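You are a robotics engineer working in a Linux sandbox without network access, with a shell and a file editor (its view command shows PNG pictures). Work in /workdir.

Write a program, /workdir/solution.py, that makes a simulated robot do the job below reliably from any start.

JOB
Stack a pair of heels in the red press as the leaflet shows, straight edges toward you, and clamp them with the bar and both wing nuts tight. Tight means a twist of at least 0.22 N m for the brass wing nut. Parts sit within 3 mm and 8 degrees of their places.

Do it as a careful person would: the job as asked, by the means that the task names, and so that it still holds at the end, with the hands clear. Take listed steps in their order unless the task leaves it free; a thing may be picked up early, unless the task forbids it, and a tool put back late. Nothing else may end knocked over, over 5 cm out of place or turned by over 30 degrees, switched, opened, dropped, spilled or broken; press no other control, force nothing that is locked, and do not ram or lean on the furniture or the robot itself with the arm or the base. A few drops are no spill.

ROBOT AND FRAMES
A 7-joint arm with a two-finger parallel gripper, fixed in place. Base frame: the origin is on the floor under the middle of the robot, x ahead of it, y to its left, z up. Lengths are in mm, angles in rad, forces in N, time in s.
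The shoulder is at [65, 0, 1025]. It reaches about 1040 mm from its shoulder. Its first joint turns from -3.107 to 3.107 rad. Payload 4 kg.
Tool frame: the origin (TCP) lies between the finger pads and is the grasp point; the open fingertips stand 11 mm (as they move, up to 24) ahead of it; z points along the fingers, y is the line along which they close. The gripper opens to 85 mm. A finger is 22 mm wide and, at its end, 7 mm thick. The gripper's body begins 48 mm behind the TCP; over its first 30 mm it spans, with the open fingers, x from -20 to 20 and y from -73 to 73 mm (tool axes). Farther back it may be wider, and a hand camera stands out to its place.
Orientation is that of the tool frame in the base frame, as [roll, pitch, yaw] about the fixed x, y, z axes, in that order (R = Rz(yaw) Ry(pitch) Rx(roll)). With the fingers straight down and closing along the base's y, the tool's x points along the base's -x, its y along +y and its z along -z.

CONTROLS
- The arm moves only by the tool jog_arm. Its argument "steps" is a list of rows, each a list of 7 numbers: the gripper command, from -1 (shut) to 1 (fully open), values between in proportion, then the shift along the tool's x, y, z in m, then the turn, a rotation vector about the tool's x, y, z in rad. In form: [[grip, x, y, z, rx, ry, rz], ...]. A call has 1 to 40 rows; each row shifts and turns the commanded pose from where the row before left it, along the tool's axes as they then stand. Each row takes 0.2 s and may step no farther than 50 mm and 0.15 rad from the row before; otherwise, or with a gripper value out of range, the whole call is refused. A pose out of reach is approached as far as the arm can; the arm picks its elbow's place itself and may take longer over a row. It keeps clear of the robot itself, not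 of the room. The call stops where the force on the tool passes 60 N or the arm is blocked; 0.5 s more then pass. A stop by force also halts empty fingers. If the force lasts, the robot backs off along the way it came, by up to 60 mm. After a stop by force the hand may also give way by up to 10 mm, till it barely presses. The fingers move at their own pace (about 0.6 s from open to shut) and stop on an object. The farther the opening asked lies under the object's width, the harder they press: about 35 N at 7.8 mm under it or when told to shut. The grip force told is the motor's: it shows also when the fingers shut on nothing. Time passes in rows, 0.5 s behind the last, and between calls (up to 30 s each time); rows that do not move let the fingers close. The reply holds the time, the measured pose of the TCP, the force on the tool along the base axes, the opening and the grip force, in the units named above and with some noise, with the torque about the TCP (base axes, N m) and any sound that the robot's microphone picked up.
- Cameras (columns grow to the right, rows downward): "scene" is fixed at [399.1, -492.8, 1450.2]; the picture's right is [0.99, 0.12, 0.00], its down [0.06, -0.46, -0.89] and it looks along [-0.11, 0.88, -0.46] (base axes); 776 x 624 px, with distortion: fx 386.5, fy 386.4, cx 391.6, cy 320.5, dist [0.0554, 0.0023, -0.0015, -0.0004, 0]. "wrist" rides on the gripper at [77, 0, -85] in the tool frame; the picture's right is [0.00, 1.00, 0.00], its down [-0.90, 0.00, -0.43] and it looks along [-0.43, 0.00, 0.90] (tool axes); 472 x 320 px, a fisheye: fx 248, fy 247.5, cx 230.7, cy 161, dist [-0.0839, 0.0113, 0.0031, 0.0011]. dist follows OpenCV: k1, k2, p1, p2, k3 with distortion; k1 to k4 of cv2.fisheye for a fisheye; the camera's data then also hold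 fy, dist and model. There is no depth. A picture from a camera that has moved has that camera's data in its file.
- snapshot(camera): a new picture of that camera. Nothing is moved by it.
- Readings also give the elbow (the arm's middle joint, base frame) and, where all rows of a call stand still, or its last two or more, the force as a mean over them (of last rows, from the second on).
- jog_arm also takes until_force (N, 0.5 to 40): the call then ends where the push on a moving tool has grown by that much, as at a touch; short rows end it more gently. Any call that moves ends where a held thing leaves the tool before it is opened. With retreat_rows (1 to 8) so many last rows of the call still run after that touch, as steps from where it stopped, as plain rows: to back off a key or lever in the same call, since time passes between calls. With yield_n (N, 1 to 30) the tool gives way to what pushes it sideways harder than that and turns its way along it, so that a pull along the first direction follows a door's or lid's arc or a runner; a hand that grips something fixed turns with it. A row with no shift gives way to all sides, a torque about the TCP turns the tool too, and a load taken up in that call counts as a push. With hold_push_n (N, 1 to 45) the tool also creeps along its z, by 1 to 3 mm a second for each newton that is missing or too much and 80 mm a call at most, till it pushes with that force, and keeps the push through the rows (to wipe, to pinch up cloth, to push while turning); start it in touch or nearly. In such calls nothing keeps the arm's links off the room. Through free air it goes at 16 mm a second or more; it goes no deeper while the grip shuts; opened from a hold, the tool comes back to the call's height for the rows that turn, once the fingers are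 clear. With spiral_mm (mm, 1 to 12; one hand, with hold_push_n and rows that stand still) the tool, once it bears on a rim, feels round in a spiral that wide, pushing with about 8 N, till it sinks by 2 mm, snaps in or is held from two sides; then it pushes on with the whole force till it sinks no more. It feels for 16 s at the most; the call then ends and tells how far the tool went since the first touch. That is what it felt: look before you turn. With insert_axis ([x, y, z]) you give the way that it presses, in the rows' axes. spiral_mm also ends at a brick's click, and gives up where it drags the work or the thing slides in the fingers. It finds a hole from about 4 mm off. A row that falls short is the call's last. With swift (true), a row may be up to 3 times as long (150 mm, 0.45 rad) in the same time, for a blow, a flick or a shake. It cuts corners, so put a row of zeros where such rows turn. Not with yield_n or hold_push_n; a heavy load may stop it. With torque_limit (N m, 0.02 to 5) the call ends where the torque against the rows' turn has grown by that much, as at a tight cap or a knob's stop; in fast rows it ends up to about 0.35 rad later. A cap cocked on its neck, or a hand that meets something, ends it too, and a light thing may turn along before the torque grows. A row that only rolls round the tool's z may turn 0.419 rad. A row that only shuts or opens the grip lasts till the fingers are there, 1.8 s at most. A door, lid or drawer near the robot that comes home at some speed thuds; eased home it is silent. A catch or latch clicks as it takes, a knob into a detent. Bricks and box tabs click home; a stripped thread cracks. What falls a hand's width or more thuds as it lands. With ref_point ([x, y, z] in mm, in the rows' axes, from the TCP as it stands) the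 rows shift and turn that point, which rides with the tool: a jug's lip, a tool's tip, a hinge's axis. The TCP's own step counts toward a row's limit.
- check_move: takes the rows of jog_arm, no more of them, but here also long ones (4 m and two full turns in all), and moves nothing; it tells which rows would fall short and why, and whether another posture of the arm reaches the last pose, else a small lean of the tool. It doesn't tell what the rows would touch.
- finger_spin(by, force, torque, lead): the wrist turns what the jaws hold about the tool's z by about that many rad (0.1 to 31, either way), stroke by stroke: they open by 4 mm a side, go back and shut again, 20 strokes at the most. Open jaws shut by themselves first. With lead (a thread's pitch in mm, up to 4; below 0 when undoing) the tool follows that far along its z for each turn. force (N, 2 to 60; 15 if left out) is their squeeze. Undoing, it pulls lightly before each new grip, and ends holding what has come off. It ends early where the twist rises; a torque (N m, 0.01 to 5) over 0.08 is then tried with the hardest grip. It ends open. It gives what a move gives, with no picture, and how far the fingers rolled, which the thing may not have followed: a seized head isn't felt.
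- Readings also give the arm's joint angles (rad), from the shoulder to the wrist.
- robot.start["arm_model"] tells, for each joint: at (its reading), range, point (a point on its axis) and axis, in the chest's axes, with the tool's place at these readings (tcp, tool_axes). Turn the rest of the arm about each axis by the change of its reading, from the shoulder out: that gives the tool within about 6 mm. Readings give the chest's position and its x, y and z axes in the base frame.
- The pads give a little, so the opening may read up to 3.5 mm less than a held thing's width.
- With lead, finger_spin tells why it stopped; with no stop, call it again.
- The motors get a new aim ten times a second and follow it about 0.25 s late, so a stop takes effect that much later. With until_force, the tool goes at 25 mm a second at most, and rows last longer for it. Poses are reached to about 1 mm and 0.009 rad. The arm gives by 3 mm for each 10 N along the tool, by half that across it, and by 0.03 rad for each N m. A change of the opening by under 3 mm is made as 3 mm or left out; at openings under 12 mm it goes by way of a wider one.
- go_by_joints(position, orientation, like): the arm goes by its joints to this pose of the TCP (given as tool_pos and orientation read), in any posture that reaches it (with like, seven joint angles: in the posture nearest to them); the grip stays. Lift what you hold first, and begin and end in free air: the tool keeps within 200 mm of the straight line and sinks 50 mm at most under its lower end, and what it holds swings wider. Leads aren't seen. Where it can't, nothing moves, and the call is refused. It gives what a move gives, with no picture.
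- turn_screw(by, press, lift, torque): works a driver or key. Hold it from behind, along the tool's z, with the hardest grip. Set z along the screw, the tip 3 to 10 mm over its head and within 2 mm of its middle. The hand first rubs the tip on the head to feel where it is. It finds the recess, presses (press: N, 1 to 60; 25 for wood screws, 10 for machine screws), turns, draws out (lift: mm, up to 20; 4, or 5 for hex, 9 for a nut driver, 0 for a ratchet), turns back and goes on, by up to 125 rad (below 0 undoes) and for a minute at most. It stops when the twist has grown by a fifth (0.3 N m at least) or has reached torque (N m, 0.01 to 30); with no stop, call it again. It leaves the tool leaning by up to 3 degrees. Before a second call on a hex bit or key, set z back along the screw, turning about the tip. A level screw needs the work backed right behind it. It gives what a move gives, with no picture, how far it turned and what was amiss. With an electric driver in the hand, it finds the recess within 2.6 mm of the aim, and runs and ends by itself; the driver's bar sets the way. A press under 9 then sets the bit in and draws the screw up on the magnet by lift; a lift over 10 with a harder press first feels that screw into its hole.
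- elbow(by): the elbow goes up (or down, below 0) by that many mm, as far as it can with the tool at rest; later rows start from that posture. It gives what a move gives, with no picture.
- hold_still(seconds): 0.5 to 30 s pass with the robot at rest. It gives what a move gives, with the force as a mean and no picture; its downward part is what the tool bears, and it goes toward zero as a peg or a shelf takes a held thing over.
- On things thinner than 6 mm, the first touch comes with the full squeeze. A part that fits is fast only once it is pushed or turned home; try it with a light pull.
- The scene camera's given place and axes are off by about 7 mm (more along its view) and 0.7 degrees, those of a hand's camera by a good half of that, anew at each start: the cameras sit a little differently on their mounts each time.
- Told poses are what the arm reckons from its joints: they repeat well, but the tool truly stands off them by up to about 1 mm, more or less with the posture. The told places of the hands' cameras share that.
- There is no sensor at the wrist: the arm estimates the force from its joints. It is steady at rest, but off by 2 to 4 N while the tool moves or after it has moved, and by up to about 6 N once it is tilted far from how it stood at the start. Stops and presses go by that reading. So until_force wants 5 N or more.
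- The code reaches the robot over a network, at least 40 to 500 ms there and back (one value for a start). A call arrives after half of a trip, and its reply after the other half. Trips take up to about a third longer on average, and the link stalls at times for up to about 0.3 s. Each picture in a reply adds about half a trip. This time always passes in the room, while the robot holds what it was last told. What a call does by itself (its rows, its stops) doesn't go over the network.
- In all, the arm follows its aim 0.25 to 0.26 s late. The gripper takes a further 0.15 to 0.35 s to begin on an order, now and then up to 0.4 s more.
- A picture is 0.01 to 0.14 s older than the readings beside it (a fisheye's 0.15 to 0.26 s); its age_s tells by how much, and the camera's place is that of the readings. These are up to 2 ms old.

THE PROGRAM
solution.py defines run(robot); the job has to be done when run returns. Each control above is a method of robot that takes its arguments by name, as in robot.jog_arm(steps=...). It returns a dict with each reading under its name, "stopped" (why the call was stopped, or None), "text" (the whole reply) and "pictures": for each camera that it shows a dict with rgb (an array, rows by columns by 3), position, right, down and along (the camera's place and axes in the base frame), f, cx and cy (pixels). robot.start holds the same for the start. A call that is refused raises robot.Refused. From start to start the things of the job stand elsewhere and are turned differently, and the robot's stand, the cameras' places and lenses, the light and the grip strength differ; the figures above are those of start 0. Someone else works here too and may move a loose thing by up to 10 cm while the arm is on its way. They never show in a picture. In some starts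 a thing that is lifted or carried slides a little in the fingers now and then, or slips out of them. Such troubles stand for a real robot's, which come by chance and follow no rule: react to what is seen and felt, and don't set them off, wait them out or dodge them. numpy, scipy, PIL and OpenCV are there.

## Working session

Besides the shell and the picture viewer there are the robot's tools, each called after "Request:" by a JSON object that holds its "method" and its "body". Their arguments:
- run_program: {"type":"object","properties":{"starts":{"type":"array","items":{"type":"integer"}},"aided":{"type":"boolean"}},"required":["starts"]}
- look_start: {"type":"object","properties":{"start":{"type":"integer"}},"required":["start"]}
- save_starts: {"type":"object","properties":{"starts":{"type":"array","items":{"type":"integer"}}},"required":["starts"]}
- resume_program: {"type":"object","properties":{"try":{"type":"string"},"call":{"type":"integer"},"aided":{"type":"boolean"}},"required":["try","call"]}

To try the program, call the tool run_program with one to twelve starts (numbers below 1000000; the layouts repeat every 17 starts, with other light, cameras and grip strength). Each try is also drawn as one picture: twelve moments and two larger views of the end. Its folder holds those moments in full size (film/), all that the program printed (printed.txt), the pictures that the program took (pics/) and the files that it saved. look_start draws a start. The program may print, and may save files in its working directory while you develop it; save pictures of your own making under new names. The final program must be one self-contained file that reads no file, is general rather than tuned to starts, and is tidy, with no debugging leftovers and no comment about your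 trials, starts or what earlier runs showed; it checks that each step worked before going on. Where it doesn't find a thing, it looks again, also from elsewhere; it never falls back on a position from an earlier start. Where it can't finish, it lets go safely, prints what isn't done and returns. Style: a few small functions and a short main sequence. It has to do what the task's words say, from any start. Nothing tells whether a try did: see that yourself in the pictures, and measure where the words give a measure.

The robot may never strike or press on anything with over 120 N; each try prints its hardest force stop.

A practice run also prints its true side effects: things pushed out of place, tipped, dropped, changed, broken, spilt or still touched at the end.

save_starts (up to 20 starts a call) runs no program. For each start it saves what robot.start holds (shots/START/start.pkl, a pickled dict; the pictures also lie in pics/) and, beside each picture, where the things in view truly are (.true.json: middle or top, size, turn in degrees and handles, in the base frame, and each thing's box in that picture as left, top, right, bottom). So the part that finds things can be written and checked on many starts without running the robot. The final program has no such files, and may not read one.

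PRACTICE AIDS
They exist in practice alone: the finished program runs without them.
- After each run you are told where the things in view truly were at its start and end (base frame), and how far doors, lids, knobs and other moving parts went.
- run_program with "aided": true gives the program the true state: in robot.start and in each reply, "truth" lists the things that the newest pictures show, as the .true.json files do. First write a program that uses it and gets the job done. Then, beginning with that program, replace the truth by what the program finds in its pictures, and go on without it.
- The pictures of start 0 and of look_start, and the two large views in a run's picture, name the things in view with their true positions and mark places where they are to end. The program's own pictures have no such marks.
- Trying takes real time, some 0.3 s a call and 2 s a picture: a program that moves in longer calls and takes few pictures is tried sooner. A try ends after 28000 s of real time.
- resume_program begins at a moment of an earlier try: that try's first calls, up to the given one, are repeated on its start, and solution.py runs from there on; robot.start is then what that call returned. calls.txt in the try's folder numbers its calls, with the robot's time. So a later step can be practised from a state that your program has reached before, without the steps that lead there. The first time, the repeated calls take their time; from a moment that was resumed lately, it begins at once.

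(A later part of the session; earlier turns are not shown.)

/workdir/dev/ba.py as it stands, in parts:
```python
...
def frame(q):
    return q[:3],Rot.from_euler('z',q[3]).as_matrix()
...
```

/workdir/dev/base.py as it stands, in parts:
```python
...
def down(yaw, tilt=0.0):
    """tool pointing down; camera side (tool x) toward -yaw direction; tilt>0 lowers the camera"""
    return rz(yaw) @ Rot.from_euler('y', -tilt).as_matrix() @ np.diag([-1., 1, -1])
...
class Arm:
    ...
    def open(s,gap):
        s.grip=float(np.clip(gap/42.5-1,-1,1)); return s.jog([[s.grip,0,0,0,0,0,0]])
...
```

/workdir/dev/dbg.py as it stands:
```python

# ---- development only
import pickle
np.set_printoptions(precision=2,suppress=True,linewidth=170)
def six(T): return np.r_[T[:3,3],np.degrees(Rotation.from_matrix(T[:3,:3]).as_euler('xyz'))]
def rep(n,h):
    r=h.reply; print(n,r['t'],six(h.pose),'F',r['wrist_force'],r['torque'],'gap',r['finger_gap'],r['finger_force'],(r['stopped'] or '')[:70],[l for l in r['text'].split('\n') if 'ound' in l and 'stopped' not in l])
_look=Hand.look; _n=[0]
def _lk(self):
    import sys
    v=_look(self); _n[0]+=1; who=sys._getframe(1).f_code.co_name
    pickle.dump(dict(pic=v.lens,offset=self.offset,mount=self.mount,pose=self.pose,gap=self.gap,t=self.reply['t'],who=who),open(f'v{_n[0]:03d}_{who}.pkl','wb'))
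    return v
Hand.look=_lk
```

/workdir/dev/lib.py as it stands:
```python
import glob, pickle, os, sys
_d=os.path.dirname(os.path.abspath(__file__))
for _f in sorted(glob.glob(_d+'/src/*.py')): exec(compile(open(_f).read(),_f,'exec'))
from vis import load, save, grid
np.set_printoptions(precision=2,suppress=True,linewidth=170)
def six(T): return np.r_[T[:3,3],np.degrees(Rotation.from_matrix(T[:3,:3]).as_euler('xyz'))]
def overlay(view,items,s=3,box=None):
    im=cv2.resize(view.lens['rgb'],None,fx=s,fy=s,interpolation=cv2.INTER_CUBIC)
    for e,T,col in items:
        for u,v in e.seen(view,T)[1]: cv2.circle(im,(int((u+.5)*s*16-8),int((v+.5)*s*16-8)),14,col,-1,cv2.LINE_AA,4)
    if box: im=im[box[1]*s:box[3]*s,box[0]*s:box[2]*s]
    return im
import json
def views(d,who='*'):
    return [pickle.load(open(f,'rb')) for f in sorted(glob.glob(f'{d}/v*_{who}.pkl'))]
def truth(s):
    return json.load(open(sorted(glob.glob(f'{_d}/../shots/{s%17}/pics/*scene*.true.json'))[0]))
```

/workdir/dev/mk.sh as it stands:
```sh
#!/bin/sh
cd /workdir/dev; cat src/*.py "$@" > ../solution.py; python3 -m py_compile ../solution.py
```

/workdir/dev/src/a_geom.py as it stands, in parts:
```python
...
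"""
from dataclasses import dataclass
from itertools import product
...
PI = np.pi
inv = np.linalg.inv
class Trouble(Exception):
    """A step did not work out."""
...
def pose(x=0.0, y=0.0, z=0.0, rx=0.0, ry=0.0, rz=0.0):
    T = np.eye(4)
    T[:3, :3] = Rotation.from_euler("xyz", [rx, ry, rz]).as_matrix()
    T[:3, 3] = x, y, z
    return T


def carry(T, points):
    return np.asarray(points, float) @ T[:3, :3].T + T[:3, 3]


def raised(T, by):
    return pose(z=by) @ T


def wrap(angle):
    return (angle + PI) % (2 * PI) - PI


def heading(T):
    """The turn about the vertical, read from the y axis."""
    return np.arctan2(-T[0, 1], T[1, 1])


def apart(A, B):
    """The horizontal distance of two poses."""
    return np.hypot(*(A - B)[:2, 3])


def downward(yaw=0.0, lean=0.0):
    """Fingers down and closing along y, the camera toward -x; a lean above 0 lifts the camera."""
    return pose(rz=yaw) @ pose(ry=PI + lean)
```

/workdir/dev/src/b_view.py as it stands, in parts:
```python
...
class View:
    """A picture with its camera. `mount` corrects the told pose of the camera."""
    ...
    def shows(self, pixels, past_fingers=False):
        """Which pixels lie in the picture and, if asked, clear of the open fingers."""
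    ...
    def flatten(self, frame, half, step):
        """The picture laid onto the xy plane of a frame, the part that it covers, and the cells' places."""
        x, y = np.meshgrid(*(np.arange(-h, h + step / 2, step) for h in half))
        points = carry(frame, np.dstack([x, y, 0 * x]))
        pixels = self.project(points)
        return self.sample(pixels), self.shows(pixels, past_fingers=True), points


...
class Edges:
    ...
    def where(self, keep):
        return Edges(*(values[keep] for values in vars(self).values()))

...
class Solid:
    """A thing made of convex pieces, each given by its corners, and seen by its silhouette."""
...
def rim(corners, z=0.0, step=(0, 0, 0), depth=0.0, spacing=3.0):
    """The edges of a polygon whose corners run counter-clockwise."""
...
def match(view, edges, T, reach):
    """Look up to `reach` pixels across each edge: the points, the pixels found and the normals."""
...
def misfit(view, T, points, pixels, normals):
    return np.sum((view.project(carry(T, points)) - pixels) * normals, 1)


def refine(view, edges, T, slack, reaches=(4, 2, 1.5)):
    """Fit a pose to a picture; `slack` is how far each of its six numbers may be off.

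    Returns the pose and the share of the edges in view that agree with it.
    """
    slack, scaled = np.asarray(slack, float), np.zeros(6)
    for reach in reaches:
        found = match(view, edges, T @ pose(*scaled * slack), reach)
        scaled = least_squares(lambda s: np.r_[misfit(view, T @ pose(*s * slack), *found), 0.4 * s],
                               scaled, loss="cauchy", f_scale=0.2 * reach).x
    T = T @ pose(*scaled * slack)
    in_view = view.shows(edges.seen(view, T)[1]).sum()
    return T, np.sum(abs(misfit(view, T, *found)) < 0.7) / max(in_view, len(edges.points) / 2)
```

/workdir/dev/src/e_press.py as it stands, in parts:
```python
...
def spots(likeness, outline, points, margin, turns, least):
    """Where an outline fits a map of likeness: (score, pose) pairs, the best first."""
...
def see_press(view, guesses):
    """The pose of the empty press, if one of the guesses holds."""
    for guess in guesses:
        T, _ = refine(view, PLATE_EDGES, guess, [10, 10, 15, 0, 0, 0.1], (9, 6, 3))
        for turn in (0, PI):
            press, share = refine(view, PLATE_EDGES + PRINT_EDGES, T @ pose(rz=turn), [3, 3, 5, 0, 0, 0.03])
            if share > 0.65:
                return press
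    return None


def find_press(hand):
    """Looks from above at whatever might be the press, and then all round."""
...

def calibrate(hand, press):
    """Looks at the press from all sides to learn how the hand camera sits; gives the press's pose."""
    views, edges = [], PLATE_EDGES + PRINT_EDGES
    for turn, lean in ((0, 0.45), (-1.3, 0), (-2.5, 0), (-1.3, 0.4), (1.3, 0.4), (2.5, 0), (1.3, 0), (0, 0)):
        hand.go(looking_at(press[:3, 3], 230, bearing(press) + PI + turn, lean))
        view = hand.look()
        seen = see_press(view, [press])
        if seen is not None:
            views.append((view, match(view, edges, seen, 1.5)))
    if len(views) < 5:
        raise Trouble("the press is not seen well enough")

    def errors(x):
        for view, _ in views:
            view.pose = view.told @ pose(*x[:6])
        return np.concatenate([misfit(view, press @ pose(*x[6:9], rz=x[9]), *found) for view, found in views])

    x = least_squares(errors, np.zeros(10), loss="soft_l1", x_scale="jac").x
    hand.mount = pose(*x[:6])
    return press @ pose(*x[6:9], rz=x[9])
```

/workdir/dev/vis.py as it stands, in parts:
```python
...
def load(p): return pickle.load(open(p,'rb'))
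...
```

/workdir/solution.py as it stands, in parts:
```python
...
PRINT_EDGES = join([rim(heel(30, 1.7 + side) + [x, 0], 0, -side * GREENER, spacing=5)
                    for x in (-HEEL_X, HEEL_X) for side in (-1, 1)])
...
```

```bash
cd /workdir/dev && cat > src/c_model.py <<'EOF'


# ---------------------------------------------------------------- the things

PLATE, LIFT, BAR, HUB = 12.0, 8.0, 12.0, 8.5      # thicknesses, and the radius of a nut's hub
HEEL_X, STUD_X = 39.0, 96.0                       # where heels and studs stand on the plate
PIN_TOP, STUD_TOP = 31.0, 52.0
LAYERS = {"cream": 30.0, "orange": 28.5, "brown": 27.0, "black": 25.5}   # radii, lowest lift first
WING = np.array([(7, 2.8), (11.7, 2.8), (18.9, 11), (18.9, 18.3), (16.6, 20.8), (11.5, 20.6), (6.8, 10)])

# Colours against the bench top, as logarithms: brightness, red over green, green over blue.
COLOURS = {"bench": (0, 0, 0), "shade": (-0.3, 0, 0), "press": (-0.33, 0.64, 0.03),
           "cream": (0.3, 0.09, 0.22), "orange": (-0.2, 0.45, 0.54), "brown": (-0.55, 0.33, 0.17),
           "black": (-0.83, 0, -0.04), "bar": (0.28, -0.04, -0.04), "nut": (-0.15, 0.19, 0.72)}
BRIGHTER, GREENER, BLUER = np.full(3, 1 / 3), np.array([0, 1.0, 0]), np.array([-0.7, 0, 0.7])


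def box(x, y):
    return np.array([(x, -y), (x, y), (-x, y), (-x, -y)], float)


def circle(x, y, radius, count=12):
    angles = PI / 6 + np.arange(count) * 2 * PI / count
    return np.c_[x + radius * np.cos(angles), y + radius * np.sin(angles)]


def heel(radius, grown=0.0):
    """The outline of a lift: the origin between its holes, the straight edge toward -y."""
    angles, corner = np.linspace(0, PI, 25), 0.936 * radius + grown
    back = np.c_[np.cos(angles), np.sin(angles)] * (radius + grown) + [0, 2]
    return np.vstack([back, [(-corner, -27 - grown), (corner, -27 - grown)]])


def prism(outline, low, high):
    return np.array([(*corner, z) for corner in outline for z in (low, high)])


def join(edges):
    return sum(edges[1:], edges[0])


@dataclass
class Model:
    """A kind of part: its outline as it lies, its height then, its corners and its edges."""
    outline: np.ndarray
    height: float
    body: np.ndarray
    edges: object


def flat_part(outline, thickness, hole_x, hole_radius):
    holes = [rim(circle(x, 0, hole_radius), thickness, BRIGHTER) for x in (-hole_x, hole_x)]
    return Model(outline, thickness, prism(outline, 0, thickness),
                 join([rim(outline, thickness, depth=thickness, spacing=4), *holes]))


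def wing_nut():
    """Its frame stands under the hub, z up the bore and x along the wings."""
    wings = [prism(WING * [side, 1], -1.2, 1.2)[:, [0, 2, 1]] for side in (-1, 1)]
    solid = Solid([prism(circle(0, 0, HUB - 0.2, 16), 0, 10), *wings], BLUER)
    half = np.vstack([(HUB, 0), WING[1:]]) - [0, 10]
    return Model(np.vstack([half * [1, -1], -half[::-1]]), HUB, solid.points, solid)


MODELS = {**{kind: flat_part(heel(radius), LIFT, 13, 2.4) for kind, radius in LAYERS.items()},
          "bar": flat_part(box(113, 17), BAR, STUD_X, 4.6), "nut": wing_nut()}
LYING = pose(y=10, z=HUB, rx=PI / 2)              # a nut on its side, over a place on the bench
PLATE_EDGES = join([rim(box(124.9, 49.9), -2.2, GREENER, 7, spacing=6)]
                   + [rim(circle(x, y, 5.1, 6), 3.1, -GREENER, spacing=2) for x, y in box(111, 37)])
EMPTY_PRESS = join([PLATE_EDGES] + [rim(heel(30, 1.7 + side) + [x, 0], 0, -side * GREENER, spacing=5)
                                    for x in (-HEEL_X, HEEL_X) for side in (-1, 1)])
PRESS_BODIES = ([prism(box(125, 50), -PLATE, 0)] + [prism(circle(x, y, 6, 6), 0, 4) for x, y in box(111, 37)]
                + [prism(box(15, 2) + [side * HEEL_X, 0], 0, PIN_TOP) for side in (-1, 1)]
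                + [prism(circle(side * STUD_X, 0, 4.5, 6), 0, STUD_TOP) for side in (-1, 1)])
EOF
cat > src/d_hand.py <<'EOF'


# ---------------------------------------------------------------- the arm

SHOULDER = np.array([60.0, 0, 1025])
UPPER_ARM, FOREARM, WRIST = 421.0, 314.0, 310.0
CAMERA = np.array([76.6, 0, -85])


def fingertip(gap):
    """How far the fingertips stand ahead of the TCP."""
    return np.interp(gap, [0, 21, 38, 51, 60, 70, 85], [24.2, 24.4, 22.8, 20.9, 18.9, 16.2, 11.1])


def hand_points(gap):
    """Points on the fingers, the gripper's body and the camera, in the tool frame."""
    tip, side = fingertip(gap), gap / 2
    fingers = [(tip, 11, side), (tip, 11, side + 7), (tip - 18, 11, side + 10), (tip - 40, 14, side + 26),
               (-48, 20, max(side + 31, 62)), (-78, 20, 66)]
    points = [(x * wide, y * out, z) for z, wide, out in fingers for x in np.linspace(-1, 1, 5) for y in (-1, 1)]
    return np.vstack([points, prism(circle(0, 0, 40), -78, -140), prism(circle(0, 0, 50), -160, -WRIST),
                      prism(box(22, 28), 8, -25) + CAMERA])


def bearing(T):
    return np.arctan2(T[1, 3] - SHOULDER[1], T[0, 3] - SHOULDER[0])


def posture(T):
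    """The joint angles that give a pose with the elbow straight up."""
    x, y, z = carry(T, [0, 0, -WRIST]) - SHOULDER
    bend = np.arccos(np.clip((x * x + y * y + z * z - UPPER_ARM ** 2 - FOREARM ** 2)
                             / (2 * UPPER_ARM * FOREARM), -1, 1))
    rise = np.arctan2(np.hypot(x, y), z) - np.arctan2(FOREARM * np.sin(bend), UPPER_ARM + FOREARM * np.cos(bend))
    R = (inv(pose(ry=rise + bend, rz=np.arctan2(y, x))) @ T)[:3, :3]
    return np.array([np.arctan2(y, x), rise, 0, bend, -np.arctan2(R[1, 2], R[0, 2]),
                     np.arccos(np.clip(R[2, 2], -1, 1)), -np.arctan2(-R[2, 1], R[2, 0])])


def in_reach(T):
    joints = posture(T)
    return 0.45 < joints[3] < 2.42 and joints[5] < 1.95 and abs(joints[6]) < 2.7


def looking_at(point, distance, yaw, lean=0.0):
    """The tool pose that has a point in the open upper part of the hand camera's picture."""
    T = downward(yaw, lean)
    T[:3, 3] = point - carry(T, CAMERA + distance * np.array([-0.2, 0, 0.98]))
    return T


def between(start, goal, turn, pace):
    """Evenly spaced poses up to a goal, turning about the vertical by `turn`."""
    tilts = [Rotation.from_matrix((pose(rz=-heading(T)) @ T)[:3, :3]) for T in (start, goal)]
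    tilt, shift = (tilts[0].inv() * tilts[1]).as_rotvec(), (goal - start)[:3, 3]
    count = int(max(np.linalg.norm(shift) / pace, (abs(turn) + np.linalg.norm(tilt)) / 0.14)) + 1
    poses = []
    for s in np.arange(1, count + 1) / count:
        T = pose(*start[:3, 3] + s * shift, rz=heading(start) + s * turn)
        T[:3, :3] = T[:3, :3] @ (tilts[0] * Rotation.from_rotvec(s * tilt)).as_matrix()
        poses.append(T)
    return poses


class Hand:
    """The robot's tool. `aim` is the commanded pose and `pose` the measured one."""

    def __init__(self, robot):
        self.robot, self.mount = robot, np.eye(4)
        self.read(robot.start)
        self.opening = min(self.gap, 85.0)
        self.offset = robot.start["pictures"]["wrist"]["position"] - carry(self.pose, CAMERA)

    def read(self, reply):
        self.reply, self.gap = reply, reply["finger_gap"]
        self.aim = self.pose = pose(*reply["tool_pos"], *reply["orientation"])

    def look(self):
        self.follow([self.aim] * 2)
        return View(self.robot.snapshot(camera="wrist")["pictures"]["wrist"], self.offset, self.mount)

    def path(self, goal, pace):
        """Poses from the aim to a goal, turning the way round that the last joint allows."""
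        turn = wrap(heading(goal) - heading(self.aim))
        poses = between(self.aim, goal, turn, pace)
        last_joint = np.unwrap([self.reply["joint angles"][6]] + [posture(T)[6] for T in poses])
        if abs(last_joint[-1]) > PI and abs(turn) > 0.3:
            return between(self.aim, goal, turn - 2 * PI * np.sign(turn), pace)
        return poses

    def rows(self, poses):
        steps = [inv(A) @ B for A, B in zip([self.aim, *poses], poses)]
        return [np.r_[self.opening / 42.5 - 1, S[:3, 3] / 1000,
                      Rotation.from_matrix(S[:3, :3]).as_rotvec()].tolist() for S in steps]

    def follow(self, poses, **options):
        """Runs through poses; tells why the arm stopped short, if it did."""
        for i in range(0, len(poses), 40):
            part = poses[i:i + 40]
            self.read(self.robot.jog_arm(steps=self.rows(part), **options))
            if self.reply["stopped"]:
                return self.reply["stopped"]
            if np.linalg.norm((self.pose - part[-1])[:3, 3]) < 6:
                self.aim = part[-1]
        return None

    def go(self, *goals, pace=40):
        for goal in goals:
            stopped = self.follow(self.path(goal, pace))
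            if stopped or np.linalg.norm((self.pose - goal)[:3, 3]) > 6:
                raise Trouble(f"the arm did not get there ({stopped or 'out of reach'})")

    def feel(self, goal, force=6, pace=2):
        """Moves gently toward a goal; true if it touched something on the way."""
        return bool(self.follow(self.path(goal, pace), until_force=force))

    def grip(self, opening):
        self.opening = float(np.clip(opening, 0, 85))
        self.follow([self.aim])

    def unwind(self, goal):
        """Goes to a pose high over the bench and brings the elbow back up."""
        try:
            self.read(self.robot.go_by_joints(
                position=goal[:3, 3].tolist(), like=posture(goal).tolist(),
                orientation=Rotation.from_matrix(goal[:3, :3]).as_euler("xyz").tolist()))
        except self.robot.Refused:
            pass
        self.go(goal)
EOF
python3 - <<'EOF'
s=open('src/e_press.py').read()
s=s.replace("PLATE_EDGES + PRINT_EDGES","EMPTY_PRESS")
s=s[:s.index('def calibrate')]
s+='''def fit_mount(sightings, press):
    """The correction of the hand camera, and the press's pose, that agree best with all pictures."""
    doubt = np.array([4, 4, 6, 0.007, 0.007, 0.007, 30, 30, 30, 0.1])

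    def errors(scaled):
        x = scaled * doubt
        for view, _ in sightings:
            view.pose = view.told @ pose(*x[:6])
        T = press @ pose(*x[6:9], rz=x[9])
        return np.concatenate([3 * scaled, *(misfit(view, T, *found) for view, found in sightings)])

    x = least_squares(errors, np.zeros(10)).x * doubt
    return pose(*x[:6]), press @ pose(*x[6:9], rz=x[9])


def calibrate(hand, press):
    """Looks at the press from all sides to learn how the hand camera sits; gives the press's pose."""
    sightings = []
    for x, distance, turn, lean in ((0, 330, 0, 0.3), (-70, 210, 0, 0.45), (70, 210, 0, 0), (40, 190, -1.2, 0),
                                    (0, 210, -2.3, 0), (0, 230, -1.2, 0.4), (0, 230, 1.2, 0.4),
                                    (0, 210, 2.3, 0), (-40, 190, 1.2, 0)):
        goal = looking_at(carry(press, [x, 0, 0]), distance, bearing(press) + PI + turn, lean)
        if in_reach(goal):
            hand.go(goal)
            view = hand.look()
            seen = see_press(view, [press])
            if seen is not None:
                found = match(view, EMPTY_PRESS, seen, 1.5)
                sightings.append((view, [values[abs(misfit(view, seen, *found)) < 0.8] for values in found]))
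                hand.mount, press = fit_mount(sightings, press)
    if len(sightings) < 4:
        raise Trouble("the press is not seen well enough")
    return press
'''
open('src/e_press.py','w').write(s)
EOF
cat > src/f_bench.py <<'EOF'


# ---------------------------------------------------------------- what lies on the bench

@dataclass(eq=False)
class Part:
    kind: str
    pose: np.ndarray


def likenesses(rgb, grey):
    """For each name of COLOURS, how likely each cell is to show it."""
    red, green, blue = np.moveaxis(np.log((rgb + 4) / (grey + 4)), -1, 0)
    tones = np.dstack([(red + green + blue) / 3, red - green, green - blue])
    odds = np.array([np.exp(-np.sum(((tones - colour) / [0.2, 0.12, 0.12]) ** 2, -1)) + 1e-12
                     for colour in COLOURS.values()])
    return dict(zip(COLOURS, odds / odds.sum(0)))


def fit_part(view, kind, guess, shift=4):
    """The pose of a part on the bench near a guess, and the share of its edges that agree."""
    slack = [shift, shift, 0.5, 0, 0, 0.15]
    if kind == "nut" and not upright(guess):
        slack = [shift, 0.5, shift, 0.03, 0.15, 0.15]
    return refine(view, MODELS[kind].edges, guess, slack)


def upright(T):
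    return T[2, 2] > 0.9


def faces(corners):
    return np.unique(ConvexHull(corners).equations.round(5), axis=0)


class Bench:
    """The press and what lies or stands round it. `frame` is the press frame, let down to the bench."""
    AREA = np.array([[-440, -225], [360, 230]])

    def __init__(self, press):
        self.press, self.frame = press, raised(press, -PLATE)
        self.loose, self.placed, self.leaflets = [], [], []

    def local(self, T):
        return (inv(self.frame) @ T)[:3, 3]

    def colour_maps(self, view, height):
        """Likenesses on a level over the bench, where the picture shows it steeply enough."""
        middle, half = self.AREA.mean(0), np.ptp(self.AREA, axis=0) / 2
        rgb, seen, points = view.flatten(self.frame @ pose(*middle, height), half, 2.5)
        x, y, _ = np.moveaxis(carry(inv(self.frame), points), -1, 0)
        sight = view.pose[:3, 3] - points
        seen &= (sight[..., 2] > 0.62 * np.linalg.norm(sight, axis=-1)) & ((abs(x) > 124) | (abs(y) > 49))
        grey = np.median(rgb[seen & (abs(y) < 170) | (seen.sum() < 99)], 0)
        return {name: odds * seen for name, odds in likenesses(rgb, grey).items()}, seen, points

    def sight(self, view, kind, likeness, points):
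        """The parts of a kind that a picture shows."""
        model, found = MODELS[kind], []
        turns = np.arange(0, PI, PI / 45) if kind == "bar" else np.arange(0, 2 * PI, PI / 12)
        for _, spot in spots(likeness, model.outline, points, 8, turns, 0.35)[:4]:
            guesses = [raised(spot, -model.height) @ pose(rz=turn) for turn in (0, 0.3, -0.3)[:1 if kind == "bar" else 3]]
            if kind == "nut":
                guesses = [guess @ LYING for guess in guesses]
            T, share = max((fit_part(view, kind, guess) for guess in guesses), key=lambda fit: fit[1])
            if share > 0.6:
                found.append(Part(kind, T))
        return found

    def see(self, view):
        """Brings the list of loose parts up to date with a picture."""
        maps, seen, points = self.colour_maps(view, LIFT)
        for kind, model in MODELS.items():
            for part in self.sight(view, kind, maps[kind], points):
                self.loose = [old for old in self.loose if apart(old.pose, part.pose) > 22] + [part]
EOF
cat > t8.py <<'EOF'
from lib import *
import time
N={'cream':'cream','orange':'orange','brown':'brown','black':'black','press':'bar','brass':'nut'}
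def tposes(s):
    out=[]
    for t in truth(s)['things']:
        k=N.get(t['name'].split()[0])
        if k is None: continue
        T=pose(*t['centre'][:2],740,rz=np.radians(t['yaw']))
        if k in LAYERS: T=T@pose(y=-(LAYERS[k]+2-27)/2)
        if k=='nut': T=T@LYING
        out.append((k,T))
    return out
if __name__=='__main__':
  for s in map(int,sys.argv[1:]):
    d=f'../runs/008_start{s}'; p,mount=load(d+'/cal.pkl'); b=Bench(p); t0=time.time()
    for v in views(d,'run'): b.see(View(v['pic'],v['offset'],mount))
    left=list(b.loose); msg=[]
    for k,T in tposes(s):
        c=[q for q in left if q.kind==k and apart(q.pose,T)<25]
        if not c: msg.append(f'MISS {k} {b.local(T)[:2]}'); continue
        left.remove(c[0]); e=six(inv(T)@c[0].pose)
        if k=='bar': e[5]=(e[5]+90)%180-90
        if np.abs(e[:3]).max()>3 or np.abs(e[3:]).max()>4: msg.append(f'{k} {e}')
    print(s,len(tposes(s)),round(time.time()-t0,1),msg,[(q.kind,b.local(q.pose)) for q in left])
EOF
python3 t8.py 0 1 2 3 5 7 8 9 11 13 15 16; python3 -c "
from lib import *
print(posture(pose(-21.8,459.2,1039.5,-PI,0,-PI)))"
```

```text
0 11 3.6 ['black [ 1.05  2.81 -3.6   0.    0.   -0.33]', 'bar [ 22.05   5.78 -19.99   0.     0.     0.22]', 'nut [-0.51 -1.08 -2.51  5.62 -3.12  7.47]'] [('bar', array([-152.05, -256.33,  -88.67])), ('bar', array([-187.01, -255.79,  -87.84])), ('bar', array([-169.16, -180.71,   -4.05]))]
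1 11 3.7 ['orange [  5.01   1.91 -10.85   0.     0.    -0.07]', 'bar [ 0.92 -1.06 -3.7   0.    0.   -0.49]', 'nut [-0.73 -0.41  0.46 -9.32  4.43 -0.91]'] []
2 11 3.8 ['orange [ 0.24  0.47 -5.33  0.    0.    0.22]', 'black [-0.37  0.46 -4.02  0.    0.   -0.  ]', 'black [ 1.14 -0.42 -4.49  0.    0.    0.36]', 'nut [ -0.28  -0.79  -0.39   7.53   1.53 -25.01]', 'nut [-0.12 -0.91  1.19 -4.66  0.28  5.09]'] [('cream', array([ 292.17, -184.68,  -26.07]))]
3 11 3.4 ['cream [-3.24 -2.77  3.21  0.    0.   -0.83]', 'black [ 0.66 -0.69 -3.29  0.    0.   -0.06]', 'nut [ 1.57 -0.71  0.77 -9.16 -9.53  2.66]', 'nut [ -2.65  -0.8    0.3  -11.09   5.23  -1.68]'] []
5 11 3.3 ['cream [-3.78 -1.24 -8.19  0.    0.    0.02]', 'bar [ 4.31  0.15 -4.32  0.    0.   -0.03]', 'nut [ 1.19  0.56 -0.41 -1.73 -1.72 -9.67]'] []
7 11 3.4 ['cream [   0.59    3.31    1.19    0.      0.   -171.65]', 'cream [ -3.85  -2.59 -10.03   0.     0.     0.27]', 'bar [-4.24  1.   -2.02  0.    0.   -0.44]', 'nut [ 3.82  0.61  1.64 -1.24 -8.37  0.67]', 'nut [ -1.99   0.65  -2.17   3.03   5.89 -13.94]'] []
8 11 4.1 ['cream [ -1.59   6.6  -12.62   0.     0.    -2.92]', 'orange [-3.17 -1.9  -0.12  0.    0.   -0.11]', 'black [ 1.09  0.94 -3.4   0.    0.    0.21]', 'bar [-2.11 -1.02 -3.74  0.    0.   -0.35]', 'nut [ 1.19 -0.54 -0.44 -6.01 -2.86 -0.07]'] []
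9 11 3.6 ['cream [-3.59 -1.06  1.61  0.    0.   -0.81]', 'cream [ 2.81  2.6  -5.59  0.    0.    0.68]', 'orange [ -1.96  -1.23   1.6    0.     0.   175.84]', 'nut [ -5.16 -13.08 -10.99  -6.23   3.54   0.6 ]', 'nut [-2.77  1.03 -0.8  -6.02  2.78 -2.99]'] []
11 11 3.4 ['orange [ -5.22   4.6  -14.06   0.     0.    -1.29]', 'black [-1.06  3.99  1.77  0.    0.   -1.21]', 'nut [ -2.81 -24.35 -21.02   3.06  -0.53 -19.89]'] []
13 11 3.5 ['black [ 3.93 -1.62 -4.59  0.    0.    0.9 ]', 'nut [ 0.07 -0.36 -0.69  2.55 -4.53  3.66]'] [('bar', array([ 190.3 , -192.16,  -35.57]))]
15 11 4.0 ['nut [-2.85 -0.14  0.58 -7.27  6.25 -1.82]', 'nut [ 0.73 -0.16  0.44 -8.75 -3.06  2.4 ]'] []
16 11 3.8 ['cream [ 1.65  0.91 -5.46  0.    0.    0.1 ]', 'nut [-0.51 -0.11 -1.7   6.03  0.91 -4.19]'] []
[ 1.75  0.39  0.    1.39 -0.    1.36  1.39]
```

```bash
cd /workdir/dev && python3 - <<'EOF'
s=open('src/b_view.py').read()
a=s.index("    slack, scaled = np.asarray(slack, float), np.zeros(6)")
b=s.index("    T = T @ pose(*scaled * slack)\n    in_view")
s=s[:a]+'''    slack, scaled = np.asarray(slack, float), np.zeros(6)
    for reach in reaches:
        found = match(view, edges, T @ pose(*scaled * slack), reach)
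        scaled = least_squares(
            lambda s: np.r_[softened(misfit(view, T @ pose(*s * slack), *found), 0.25 * reach), s],
            scaled, xtol=1e-3, ftol=1e-3).x
'''+s[b:]
s=s.replace('''def refine(view''','''def softened(errors, usual):
    """Errors with those far beyond the usual size cut down."""
    return np.sign(errors) * usual * np.sqrt(np.log1p((errors / usual) ** 2))


def refine(view''')
open('src/b_view.py','w').write(s)
s=open('src/f_bench.py').read()
s=s.replace("for turn in (0, 0.3, -0.3)[:1 if kind == \"bar\" else 3]]","for turn in ([0] if kind == \"bar\" else [0, 0.3, -0.3, PI])]")
open('src/f_bench.py','w').write(s)
EOF
python3 t8.py 0 1 2 3 5 7 8 9 11 13 15 16
```

```text
0 11 2.9 ['bar [ 3.63  2.05 -4.5   0.    0.    0.46]', 'nut [-0.14 -1.01 -1.96 -0.38 -3.    5.64]'] [('bar', array([-168.69, -180.72,   -4.02]))]
1 11 2.9 ['bar [ 0.87 -1.25 -3.88  0.    0.   -0.5 ]'] []
2 11 3.2 ['bar [-3.44 -0.63 -4.13  0.    0.    0.42]', 'nut [ 0.21 -0.79  0.07  1.08 -5.04  7.46]'] []
3 11 2.9 ['bar [ 2.02  0.29 -4.07  0.    0.    0.4 ]', 'nut [  4.    -0.66   1.67  -1.16 -12.72   2.22]'] []
5 11 3.0 ['cream [-1.75  0.84  1.16  0.    0.    4.95]', 'nut [ 0.73  0.63 -0.28 -0.87 -0.17 -4.5 ]'] []
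7 11 3.0 ['bar [-4.57  1.03 -2.76  0.    0.   -0.44]', 'nut [ 4.36  0.64  1.79 -0.24 -9.4   0.64]'] []
8 11 3.2 ['orange [-3.41 -1.88  0.1   0.    0.   -0.4 ]', 'bar [-2.13 -1.26 -3.87  0.    0.   -0.25]', 'nut [-1.35 -0.4   0.72 -0.17  4.9  -2.49]'] []
9 11 3.2 ['cream [-3.56 -1.1   1.61  0.    0.   -0.62]', 'orange [ -3.59  -3.99   1.84   0.     0.   -15.2 ]'] []
11 11 3.1 ['black [-0.86  4.03  2.02  0.    0.   -0.98]', 'nut [-0.33  1.51 -0.67  0.63 -4.35 -3.12]', 'nut [ 0.79  1.49  0.99 -0.57 -1.69 -8.37]'] []
13 11 3.0 ['bar [ 0.15 -0.44 -3.56  0.    0.    0.47]'] []
15 11 3.2 ['bar [-1.13 -0.12 -3.49  0.    0.   -0.33]', 'nut [ 2.01 -0.08  0.69 -0.02 -5.42 -0.15]', 'nut [ 0.71 -0.11  0.18  0.65 -4.43 -5.62]'] []
16 11 3.2 ['bar [ 1.52  0.5  -3.35  0.    0.   -0.45]', 'nut [-0.56 -0.15 -1.6   1.96  0.45 -4.89]'] []
```

```bash
cd /workdir/dev && python3 - <<'EOF'
s=open('src/d_hand.py').read()
a=s.index("    def path(self"); b=s.index("    def rows(self")
s=s[:a]+'''    def path(self, goals, pace):
        """Poses from the aim through goals, turning the way round that the last joint allows."""
        poses = [self.aim]
        for goal in goals:
            turn = wrap(heading(goal) - heading(poses[-1]))
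            leg = between(poses[-1], goal, turn, pace)
            last_joint = np.unwrap([self.reply["joint angles"][6]] + [posture(T)[6] for T in poses + leg])
            if abs(last_joint[-1]) > PI and abs(turn) > 0.3:
                leg = between(poses[-1], goal, turn - 2 * PI * np.sign(turn), pace)
            poses += leg + [goal]
        return poses[1:-1]

'''+s[b:]
a=s.index("    def go(self"); b=s.index("    def grip(self")
s=s[:a]+'''    def go(self, *goals, pace=40):
        stopped = self.follow(self.path(goals, pace))
        if stopped or np.linalg.norm((self.pose - goals[-1])[:3, 3]) > 6:
            raise Trouble(f"the arm did not get there ({stopped or 'out of reach'})")

    def feel(self, goal, force=6, pace=2):
        """Moves gently toward a goal; true if it touched something on the way."""
        return bool(self.follow(self.path([goal], pace), until_force=force))

'''+s[b:]
open('src/d_hand.py','w').write(s)
EOF
cat > src/f_bench.py <<'EOF'


# ---------------------------------------------------------------- what lies on the bench

@dataclass(eq=False)
class Part:
    kind: str
    pose: np.ndarray

    @property
    def corners(self):
        return carry(self.pose, MODELS[self.kind].body)

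    @property
    def on_its_side(self):
        return self.pose[2, 2] < 0.7


def likenesses(rgb, grey):
    """For each name of COLOURS, how likely each cell is to show it."""
    red, green, blue = np.moveaxis(np.log((rgb + 4) / (grey + 4)), -1, 0)
    tones = np.dstack([(red + green + blue) / 3, red - green, green - blue])
    doubt = np.array([np.sum(((tones - colour) / [0.2, 0.12, 0.12]) ** 2, -1) for colour in COLOURS.values()])
    odds = np.exp(doubt.min(0) - doubt)
    return dict(zip(COLOURS, odds / odds.sum(0)))


def fit_part(view, part):
    """A part on the bench fitted to a picture, and the share of its edges that agree."""
    slack = [4, 0.2, 4, 0.01, 0.15, 0.15] if part.on_its_side else [4, 4, 0.2, 0, 0, 0.15]
    T, share = refine(view, MODELS[part.kind].edges, part.pose, slack)
    return Part(part.kind, T), share


def sight(view, kind, likeness, points):
    """The parts of a kind that a picture shows lying on the bench."""
    turns = np.arange(0, PI, PI / 45) if kind == "bar" else np.arange(0, 2 * PI, PI / 12)
    for _, spot in spots(likeness, MODELS[kind].outline, points, 8, turns, 0.35)[:4]:
        guesses = [raised(spot, -LIFT) @ pose(rz=turn) for turn in ([0] if kind == "bar" else [0, 0.3, -0.3, PI])]
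        if kind == "nut":
            guesses = [guess @ LYING for guess in guesses]
        part, share = max((fit_part(view, Part(kind, guess)) for guess in guesses), key=lambda fit: fit[1])
        if share > 0.6:
            yield part


def distance(points, corners):
    """About how far the nearest of some points lies outside a convex body."""
    faces = ConvexHull(corners).equations
    return (points @ faces[:, :3].T + faces[:, 3]).max(1).min()


class Bench:
    """The press and what lies or stands round it. `frame` is the press frame, let down to the bench."""
    MIDDLE, HALF, CELL = (-40, 0), (400, 230), 2.5

    def __init__(self, press):
        self.press, self.frame = press, raised(press, -PLATE)
        self.loose, self.placed = [], []
        self.columns = self.MIDDLE[0] + np.arange(-self.HALF[0], self.HALF[0] + 1, self.CELL)
        self.leaflet_foot = np.full(len(self.columns), 1e3)

    def local(self, T):
        return (inv(self.frame) @ T)[:3, 3]

    def see(self, view):
        """Brings the loose parts and the leaflets' feet up to date with a picture."""
        rgb, seen, points = view.flatten(self.frame @ pose(*self.MIDDLE, LIFT), self.HALF, self.CELL)
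        x, y, _ = np.moveaxis(carry(inv(self.frame), points), -1, 0)
        ray = view.pose[:3, 3] - points
        seen &= (ray[..., 2] > 0.62 * np.linalg.norm(ray, axis=-1)) & ((abs(x) > 124) | (abs(y) > 49))
        maps = likenesses(rgb, np.median(rgb[seen & (abs(y) < 170)], 0))
        for kind in MODELS:
            for part in sight(view, kind, maps[kind] * seen, points):
                self.loose = [old for old in self.loose if apart(old.pose, part.pose) > 22 + 40 * (old.kind == kind == "bar")] + [part]
        white = (maps["bar"] > 0.6) & seen & (y > 100)
        paper = ndimage.binary_opening(ndimage.binary_closing(white, np.ones((5, 5))), np.ones((4, 12)))
        for part in self.loose:
            paper &= np.any(abs(carry(inv(part.pose), points)[..., :2]) > [125, 28], -1) | (part.kind != "bar")
        self.leaflet_foot = np.minimum(self.leaflet_foot, np.where(paper, y, 1e3).min(0))

    def room(self, points, but=None):
        """How far some points stay from everything on the bench."""
        bodies = [carry(self.press, body) for body in PRESS_BODIES]
        bodies += [part.corners for part in self.loose + self.placed if part is not but]
        x, y, z = carry(inv(self.frame), points).T[..., None]
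        leaflets = np.maximum(abs(x - self.columns) - 5, self.leaflet_foot + 0.33 * z - y - 5).min()
        near = [body for body in bodies if np.all((body.min(0) - 30 < points) & (points < body.max(0) + 30), 1).any()]
        return min([30, leaflets] + [distance(points, body) for body in near])


def travel(hand, bench, goal):
    """Up, over the press and down to a pose, turning only well clear of the leaflets."""
    def high(T):
        return raised(T, max(0, 125 - bench.local(T)[2]))

    def forward(T):
        return bench.frame @ pose(y=min(0, 50 - bench.local(T)[1])) @ inv(bench.frame) @ T

    start, end = high(hand.aim), high(goal)
    ways = [start, end, goal]
    if abs(wrap(heading(start) - heading(end))) > 0.2 or apart(start, end) > 60:
        ways[1:1] = forward(start), forward(end)
    hand.go(*(T for T, last in zip(ways, [hand.aim] + ways) if T is goal or not np.allclose(T, last)))


def survey(hand, bench):
    """Looks over the whole bench from above, afresh."""
    bench.loose = []
    for x, y in ((-190, -90), (-190, 100), (170, 100), (170, -90)):
        goal = looking_at(carry(bench.frame, [x, y, 0]), 360, heading(bench.frame) - PI / 2, 0.2)
        home = looking_at(bench.frame[:3, 3], 360, heading(bench.frame) - PI / 2, 0.2)
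        goal = next(T for T in [*between(home, goal, 0, 15)[::-1], home] if in_reach(T) or T is home)
        travel(hand, bench, goal)
        bench.see(hand.look())
EOF
cat > src/g_handle.py <<'EOF'


# ---------------------------------------------------------------- taking and putting down

@dataclass
class Grasp:
    """A way to hold a part. The pads meet it round `at`, on the bench under the part's frame."""
    at: tuple
    yaw: float
    width: float
    lean: float = 0.0
    height: float = 1.0      # of the fingers' lowest corner
    play: float = 10.0       # how much wider the jaws come down

    def tool(self, place):
        T, tip = downward(self.yaw, self.lean), fingertip(self.width)
        T[:2, 3] = self.at - carry(T, [-np.clip(14 * self.lean, -7, 7), 0, tip - 4])[:2]
        T[2, 3] = self.height + tip * np.cos(self.lean) + 11 * abs(np.sin(self.lean))
        return place @ T


def place_of(bench, part):
    """The level frame on the bench under a part."""
    T = part.pose @ inv(LYING) if part.on_its_side else part.pose
    middle = carry(part.pose, [0, 0, 10]) if part.on_its_side else T[:3, 3]
    return pose(*middle[:2], bench.frame[2, 3], rz=np.arctan2(T[1, 0], T[0, 0]))


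def square_grasp(kind, yaw):
    """The grasp with which a lift or the bar goes into the press."""
    if kind == "bar":
        return Grasp((0, 0), yaw, 34, height=2)
    return Grasp((0, (LAYERS[kind] - 25) / 2), yaw, LAYERS[kind] + 29)


def any_grasps(part):
    """All the grasps that will do to move a part, the surest first."""
    if part.kind == "bar":
        grasps = [square_grasp("bar", 0)]
    elif part.kind == "nut":
        grasps = [Grasp((0, -4.5), PI / 2, 38), Grasp((0, 0), 0, 20)]
    else:
        radius = LAYERS[part.kind]
        corner = np.hypot(0.936 * radius, 29)
        grasps = [square_grasp(part.kind, 0), Grasp((0, -2), PI / 2, 2 * radius)]
        for side in (-1, 1):
            way = np.array([side * 0.936 * radius, -29]) / corner
            grasps += [Grasp([0, 2] + way * (corner - radius) / 2, np.arctan2(way[0], -way[1]), corner + radius)]
    return [replace(grasp, yaw=grasp.yaw + turn, lean=lean, play=play)
            for lean, play, grasp, turn in product((0, 0.3, -0.3, 0.55, 0.8, 1.0), (10, 5), grasps, (0, PI))]


def workable(bench, grasp, place, part):
    """Whether the arm reaches a grasp and the hand finds room there."""
    T = grasp.tool(place)
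    return (in_reach(T) and in_reach(raised(T, 110))
            and bench.room(carry(T, hand_points(grasp.width + grasp.play)), but=part) > 1.5)


def lowest(hand):
    return carry(hand.pose, hand_points(hand.gap))[:, 2].min()


def close_in(hand, bench, part, grasp):
    """Comes down over a part, looking at it on the way; gives the part as it lies now."""
    hand.opening = grasp.width + grasp.play
    travel(hand, bench, raised(grasp.tool(place_of(bench, part)), 105))
    bench.loose.remove(part)
    bench.see(hand.look())
    same = [seen for seen in bench.loose if seen.kind == part.kind and apart(seen.pose, part.pose) < 20]
    if not same:
        raise Trouble(f"the {part.kind} part is not where it was")
    part = same[0]
    if part.kind == "bar" and abs(wrap(heading(part.pose) + grasp.yaw - heading(hand.pose))) > PI / 2:
        part.pose = part.pose @ pose(rz=PI)
    if not workable(bench, grasp, place_of(bench, part), part):
        raise Trouble(f"there is no room to take the {part.kind} part this way")
    travel_down = raised(grasp.tool(place_of(bench, part)), 30)
    hand.go(raised(travel_down, 75), travel_down)
    seen, share = fit_part(hand.look(), part)
    if share < 0.4:
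        bench.loose.remove(part)
        raise Trouble(f"the {part.kind} part has gone")
    part.pose = seen.pose
    return part


def take(hand, bench, part, grasp):
    """Picks a part off the bench; gives its pose in the tool frame."""
    part = close_in(hand, bench, part, grasp)
    goal = grasp.tool(place_of(bench, part))
    hand.go(raised(goal, 20))
    touched = hand.feel(raised(goal, -14), pace=3)
    level = lowest(hand) - bench.frame[2, 3]
    note("touch", touched, level)
    if not touched or level > 4.5:
        hand.go(raised(hand.pose, 30))
        raise Trouble(f"the fingers did not come down beside the {part.kind} part")
    hand.go(raised(goal, level + 0.3))
    hand.grip(0)
    note("gap", hand.gap, grasp.width, six(inv(goal) @ hand.pose))
    bench.loose.remove(part)
    if abs(hand.gap - grasp.width) > 4.5:
        let_go(hand, grasp.width + grasp.play)
        raise Trouble(f"the {part.kind} part is not in the fingers")
    held = inv(hand.pose) @ raised(part.pose, level + 0.3 + (grasp.tool(place_of(bench, part)) - goal)[2, 3])
    held[1, 3] = (inv(goal) @ part.pose)[1, 3]
    return held


def let_go(hand, opening):
    hand.grip(opening)
    hand.go(raised(hand.aim, 45))


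def free_places(bench, part):
    """Places on the bench with room round them, the nearest to a part first."""
    xs, ys = np.arange(-240, 241, 30), np.arange(-170, 111, 35)
    places = [bench.frame @ pose(x, y) for x, y in product(xs, ys)]
    return sorted(places, key=lambda place: apart(place, part.pose))


def shift(hand, bench, part, wanted):
    """Moves a part to where the wanted grasp can be had."""
    here = place_of(bench, part)
    body = carry(inv(here), part.corners)
    for grasp in (grasp for grasp in any_grasps(part) if workable(bench, grasp, here, part)):
        for place in free_places(bench, part):
            for turn in sorted(np.arange(-PI, PI, PI / 6), key=abs):
                there = pose(*place[:3, 3], rz=heading(here) + turn)
                if (all(in_reach(g.tool(there @ pose(rz=slip))) for g in (grasp, wanted) for slip in (-0.25, 0.25))
                        and bench.room(carry(there, body), but=part) > 25
                        and all(workable(bench, replace(g, play=25), there, part) for g in (grasp, wanted))):
                    note("shift", part.kind, grasp, bench.local(here), bench.local(there), turn)
                    held = take(hand, bench, part, grasp)
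                    travel(hand, bench, raised(grasp.tool(there), 10))
                    hand.feel(raised(grasp.tool(there), -8))
                    bench.loose.append(Part(part.kind, there @ inv(here) @ part.pose))
                    let_go(hand, grasp.width + 14)
                    return
    raise Trouble(f"the {part.kind} part cannot be taken where it lies")


def fetch(hand, bench, kind, wanted):
    """Takes a part of a kind with the wanted grasp, moving it first if need be."""
    for _ in range(4):
        parts = sorted((part for part in bench.loose if part.kind == kind), key=lambda part: apart(part.pose, bench.frame))
        if not parts:
            survey(hand, bench)
            continue
        for part, play in product(parts, (10, 6)):
            if workable(bench, replace(wanted, play=play), place_of(bench, part), part):
                return take(hand, bench, part, replace(wanted, play=play))
        shift(hand, bench, parts[0], wanted)
    raise Trouble(f"no {kind} part was found")


# ---------------------------------------------------------------- into the press

def line_up(hand, bench, kind, held, seat, height):
    """Brings a held part right over its seat (press frame) by looking at both; gives the tool's pose when seated."""
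    press = bench.press
    for _ in range(4):
        travel_to = raised(press @ seat, height - seat[2, 3]) @ inv(held)
        hand.go(travel_to)
        view = hand.look()
        side = np.sign(bench.local(view.pose)[0])
        press, clear = refine(view, PLATE_EDGES.where(side * PLATE_EDGES.points[:, 0] > 20), press, [2, 2, 1, 0.002, 0.002, 0.005])
        T, share = refine(view, MODELS[kind].edges, hand.pose @ held, [3, 1, 0.7, 0.02, 0.05, 0.05], (6, 3, 1.5))
        note("line_up", round(clear, 2), round(share, 2), "press", six(inv(bench.press) @ press), "slip", six(inv(hand.pose @ held) @ T), "off", six(inv(press @ seat) @ T))
        if clear < 0.4 or share < 0.4:
            raise Trouble(f"the {kind} part is not seen well over the press")
        held = inv(hand.pose) @ T
        off = inv(press @ seat) @ T
        if np.hypot(*off[:2, 3]) < 0.7 and abs(heading(off)) < 0.02:
            break
    return press, held
EOF
python3 - <<'EOF'
s=open('src/a_geom.py').read()
s=s.replace("import dataclass","import dataclass, replace")
open('src/a_geom.py','w').write(s)
s=open('dbg.py').read()
s+='''def note(*a): print(*[round(x,2) if isinstance(x,float) else x for x in a],flush=True)
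def dump(name,**k): pickle.dump(k,open(name+'.pkl','wb'))
'''
open('dbg.py','w').write(s)
s=open('lib.py').read()
s+='''def note(*a): print(*a)
'''
open('lib.py','w').write(s)
EOF
cat > e7.py <<'EOF'

def run(robot):
    hand=Hand(robot)
    press=calibrate(hand,find_press(hand)); note(six(press),six(hand.mount))
    a=hand.look(); b=hand.look(); note('still',six(inv(see_press(a,[press]))@see_press(b,[press])))
    bench=Bench(press); survey(hand,bench)
    note([(p.kind,bench.local(p.pose)[:2].round().tolist()) for p in bench.loose]); note(bench.leaflet_foot[::12])
    for level,kind in enumerate(LAYERS):
        for side in (-1,1):
            seat=pose(side*HEEL_X,0,level*LIFT)
            for attempt in range(3):
              try:
                if abs(hand.reply['joint angles'][2])>0.6:
                    home=looking_at(carry(bench.frame,[0,-40,0]),330,bearing(press)+PI,0.2); travel(hand,bench,home); hand.unwind(home); note('unwound',hand.reply['joint angles'])
                held=fetch(hand,bench,kind,square_grasp(kind,PI*(side>0)))
                travel(hand,bench,raised(press@seat,PIN_TOP+5-seat[2,3])@inv(held))
                p,held=line_up(hand,bench,kind,held,seat,PIN_TOP+5)
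                a0=hand.aim
                t=hand.feel(raised(hand.aim,-(PIN_TOP+5-seat[2,3])-6),force=8)
                off=inv(p@seat)@hand.pose@held
                note(kind,side,'down',t,six(off),hand.reply['wrist_force'],hand.reply['t'],hand.reply['joint angles'])
                if off[2,3]>3:
                    hand.look(); return
                let_go(hand,hand.gap+10)
                bench.placed.append(Part(kind,press@seat))
                break
              except Trouble as e:
                note('TROUBLE',e)
                if hand.opening==0: return
    survey(hand,bench)
EOF
python3 t8.py 0 2; ./mk.sh dbg.py e7.py
```

```text
0 11 3.2 ['nut [ 0.04 -0.47 -1.74 -0.84 -3.28  6.13]'] []
2 11 3.4 ['nut [ 0.19 -0.24  0.27  0.34 -4.8   7.08]', 'nut [-0.4  -0.24  0.9   0.13  0.69  4.08]'] []
```

Request:
{"method": "run_program", "body": {"starts": [0]}}

```text
start 0: the program ran to its end; ended at 441 s after 288 calls; force stops 0; side effects: none; picture: runs/009_start0/film.png
truly, at the start (base frame, mm): cream heel lift middle [359.0, 610.0, 744.0], turned 32.0 degrees; cream heel lift middle [689.0, 320.0, 744.0], turned -67.0 degrees; orange heel lift middle [581.0, 270.0, 744.0], turned 87.0 degrees; orange heel lift middle [206.0, 557.0, 744.0], turned -143.0 degrees; brown heel lift middle [290.0, 518.0, 744.0], turned 142.0 degrees; brown heel lift middle [491.0, 234.0, 744.0], turned -126.0 degrees; black top piece middle [554.0, 471.0, 744.0], turned 30.0 degrees; black top piece middle [165.0, 683.0, 744.0], turned 61.0 degrees; press bar middle [222.0, 402.0, 746.0], turned 135.0 degrees; brass wing nut middle [218.0, 740.0, 748.0], turned 147.0 degrees; brass wing nut middle [345.0, 302.0, 748.0], turned 51.0 degrees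; red lasting pin middle [32.0, 736.0, 764.0], turned -45.0 degrees; red lasting pin middle [9.0, 759.0, 764.0], turned -45.0 degrees; red lasting pin middle [56.0, 761.0, 764.0], turned -45.0 degrees; red lasting pin middle [-14.0, 781.0, 764.0], turned -45.0 degrees; red lasting pin middle [34.0, 783.0, 764.0], turned -45.0 degrees
truly, at the end (base frame, mm): cream heel lift middle [408.0, 470.0, 756.0], turned -45.0 degrees; cream heel lift middle [463.0, 416.0, 756.0], turned -45.0 degrees; orange heel lift middle [408.0, 469.0, 764.0], turned -45.0 degrees; orange heel lift middle [463.0, 414.0, 764.0], turned -45.0 degrees; brown heel lift middle [407.0, 470.0, 772.0], turned -45.0 degrees; brown heel lift middle [462.0, 414.0, 772.0], turned -44.0 degrees; black top piece middle [406.0, 468.0, 780.0], turned -45.0 degrees; black top piece middle [461.0, 413.0, 780.0], turned -45.0 degrees; press bar middle [222.0, 402.0, 746.0], turned 135.0 degrees; brass wing nut middle [218.0, 740.0, 748.0], turned 147.0 degrees; brass wing nut middle [345.0, 302.0, 748.0], turned 51.0 degrees
-0.03  0.05 -0.01  0.14 -0.12 -0.14] off [-0.34  1.01 19.97  0.32 -0.    0.12]
brown -1 down True [-0.26  0.81 -0.13  0.32 -0.    0.12] [0.6, 0.4, 3.3] 258.3 [0.752, 0.941, -0.363, 1.297, 0.361, 0.967, 1.18]
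TROUBLE there is no room to take the brown part this way
unwound [0.864, 0.337, -0.009, 1.721, 0.002, 0.88, -0.003]
shift brown Grasp(at=(0, 1.0), yaw=0, width=56.0, lean=0, height=1.0, play=10) [ 186.07 -105.66    0.  ] [ 180. -100.    0.] 0.52
touch True -0.32
gap 56.1 56.0 [ 0.35 -0.62  0.54 -0.21 -0.11 -0.2 ]
touch True -0.36
gap 55.4 56.0 [-0.12 -0.13 -0.26  0.09  0.    0.08]
line_up 0.96 0.89 press [-0.11 -0.05 -0.58 -0.    0.01  0.  ] slip [ 0.28  0.47 -0.5   0.14 -0.11 -0.12] off [ 0.35  0.73 19.94  0.14 -0.   -0.36]
line_up 0.98 0.88 press [-0.12 -0.02 -0.7  -0.    0.01 -0.02] slip [-0.07  0.01 -0.04  0.11  0.33 -0.16] off [ 0.29  0.73 19.92  0.24  0.32 -0.49]
line_up 0.92 0.92 press [-0.17 -0.04 -0.45 -0.   -0.   -0.03] slip [-0.57 -0.04  0.17  0.23  0.27  0.07] off [-0.15 -0.03 19.94  0.18  0.2   0.1 ]
brown 1 down True [-0.11  0.13 -0.06  0.24  0.49  0.1 ] [0.1, -0.7, 3.5] 329.5 [0.993, 0.909, 0.37, 1.342, -0.356, 0.958, -1.33]
shift black Grasp(at=(0, 0.25), yaw=3.141592653589793, width=54.5, lean=0, height=1.0, play=10) [ 64.18 106.71   0.  ] [ 60. 110.   0.] 1.05
touch True -0.45
gap 52.1 54.5 [0.33 0.68 0.17 0.21 0.29 0.16]
touch True -0.71
gap 52.1 54.5 [-0.24  0.16 -0.53 -0.09  0.   -0.28]
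line_up 0.98 0.59 press [ 0.22 -0.01 -0.44 -0.    0.   -0.06] slip [ 0.36  0.35 -0.2  -0.35  0.12 -0.15] off [ 0.19  0.01 12.5  -0.35  0.35 -0.03]
black -1 down True [ 0.54 -0.06 -0.1  -0.35  0.35 -0.03] [0.2, -0.1, 2.6] 388.7 [0.719, 0.934, -0.417, 1.295, 0.396, 0.991, 1.161]
touch True -0.28
gap 52.1 54.5 [ 0.35 -0.34  0.07 -0.09  0.11  0.07]
line_up 0.99 0.65 press [-0.03 -0.04 -0.35 -0.    0.    0.03] slip [-0.1   0.25 -0.5  -0.38 -1.04 -0.29] off [-0.15 -1.45 12.26 -0.2  -1.33 -0.75]
line_up 0.97 0.59 press [-0.27 -0.24 -0.55 -0.    0.    0.02] slip [-0.42 -0.19 -0.21  0.09  0.72  0.39] off [-0.62 -1.37 12.15  0.06  0.54  0.17]
line_up 0.98 0.66 press [ 0.06 -0.26 -0.57  0.   -0.   -0.01] slip [-0.13 -0.01 -0.25  0.02  0.49 -0.06] off [-0.87 -1.35 11.8   0.19  0.29 -0.37]
line_up 0.98 0.66 press [ 0.07 -0.27 -0.55  0.   -0.01 -0.01] slip [-0.15 -0.05 -0.35 -0.1   0.08  0.11] off [-1.03 -1.38 11.43  0.08  0.37 -0.26]
black 1 down True [-0.52 -0.54 -0.58 -0.09 -0.03 -0.14] [1.9, 0.3, 4.3] 421.2 [0.935, 0.878, 0.253, 1.349, -0.234, 0.941, -1.426]
```

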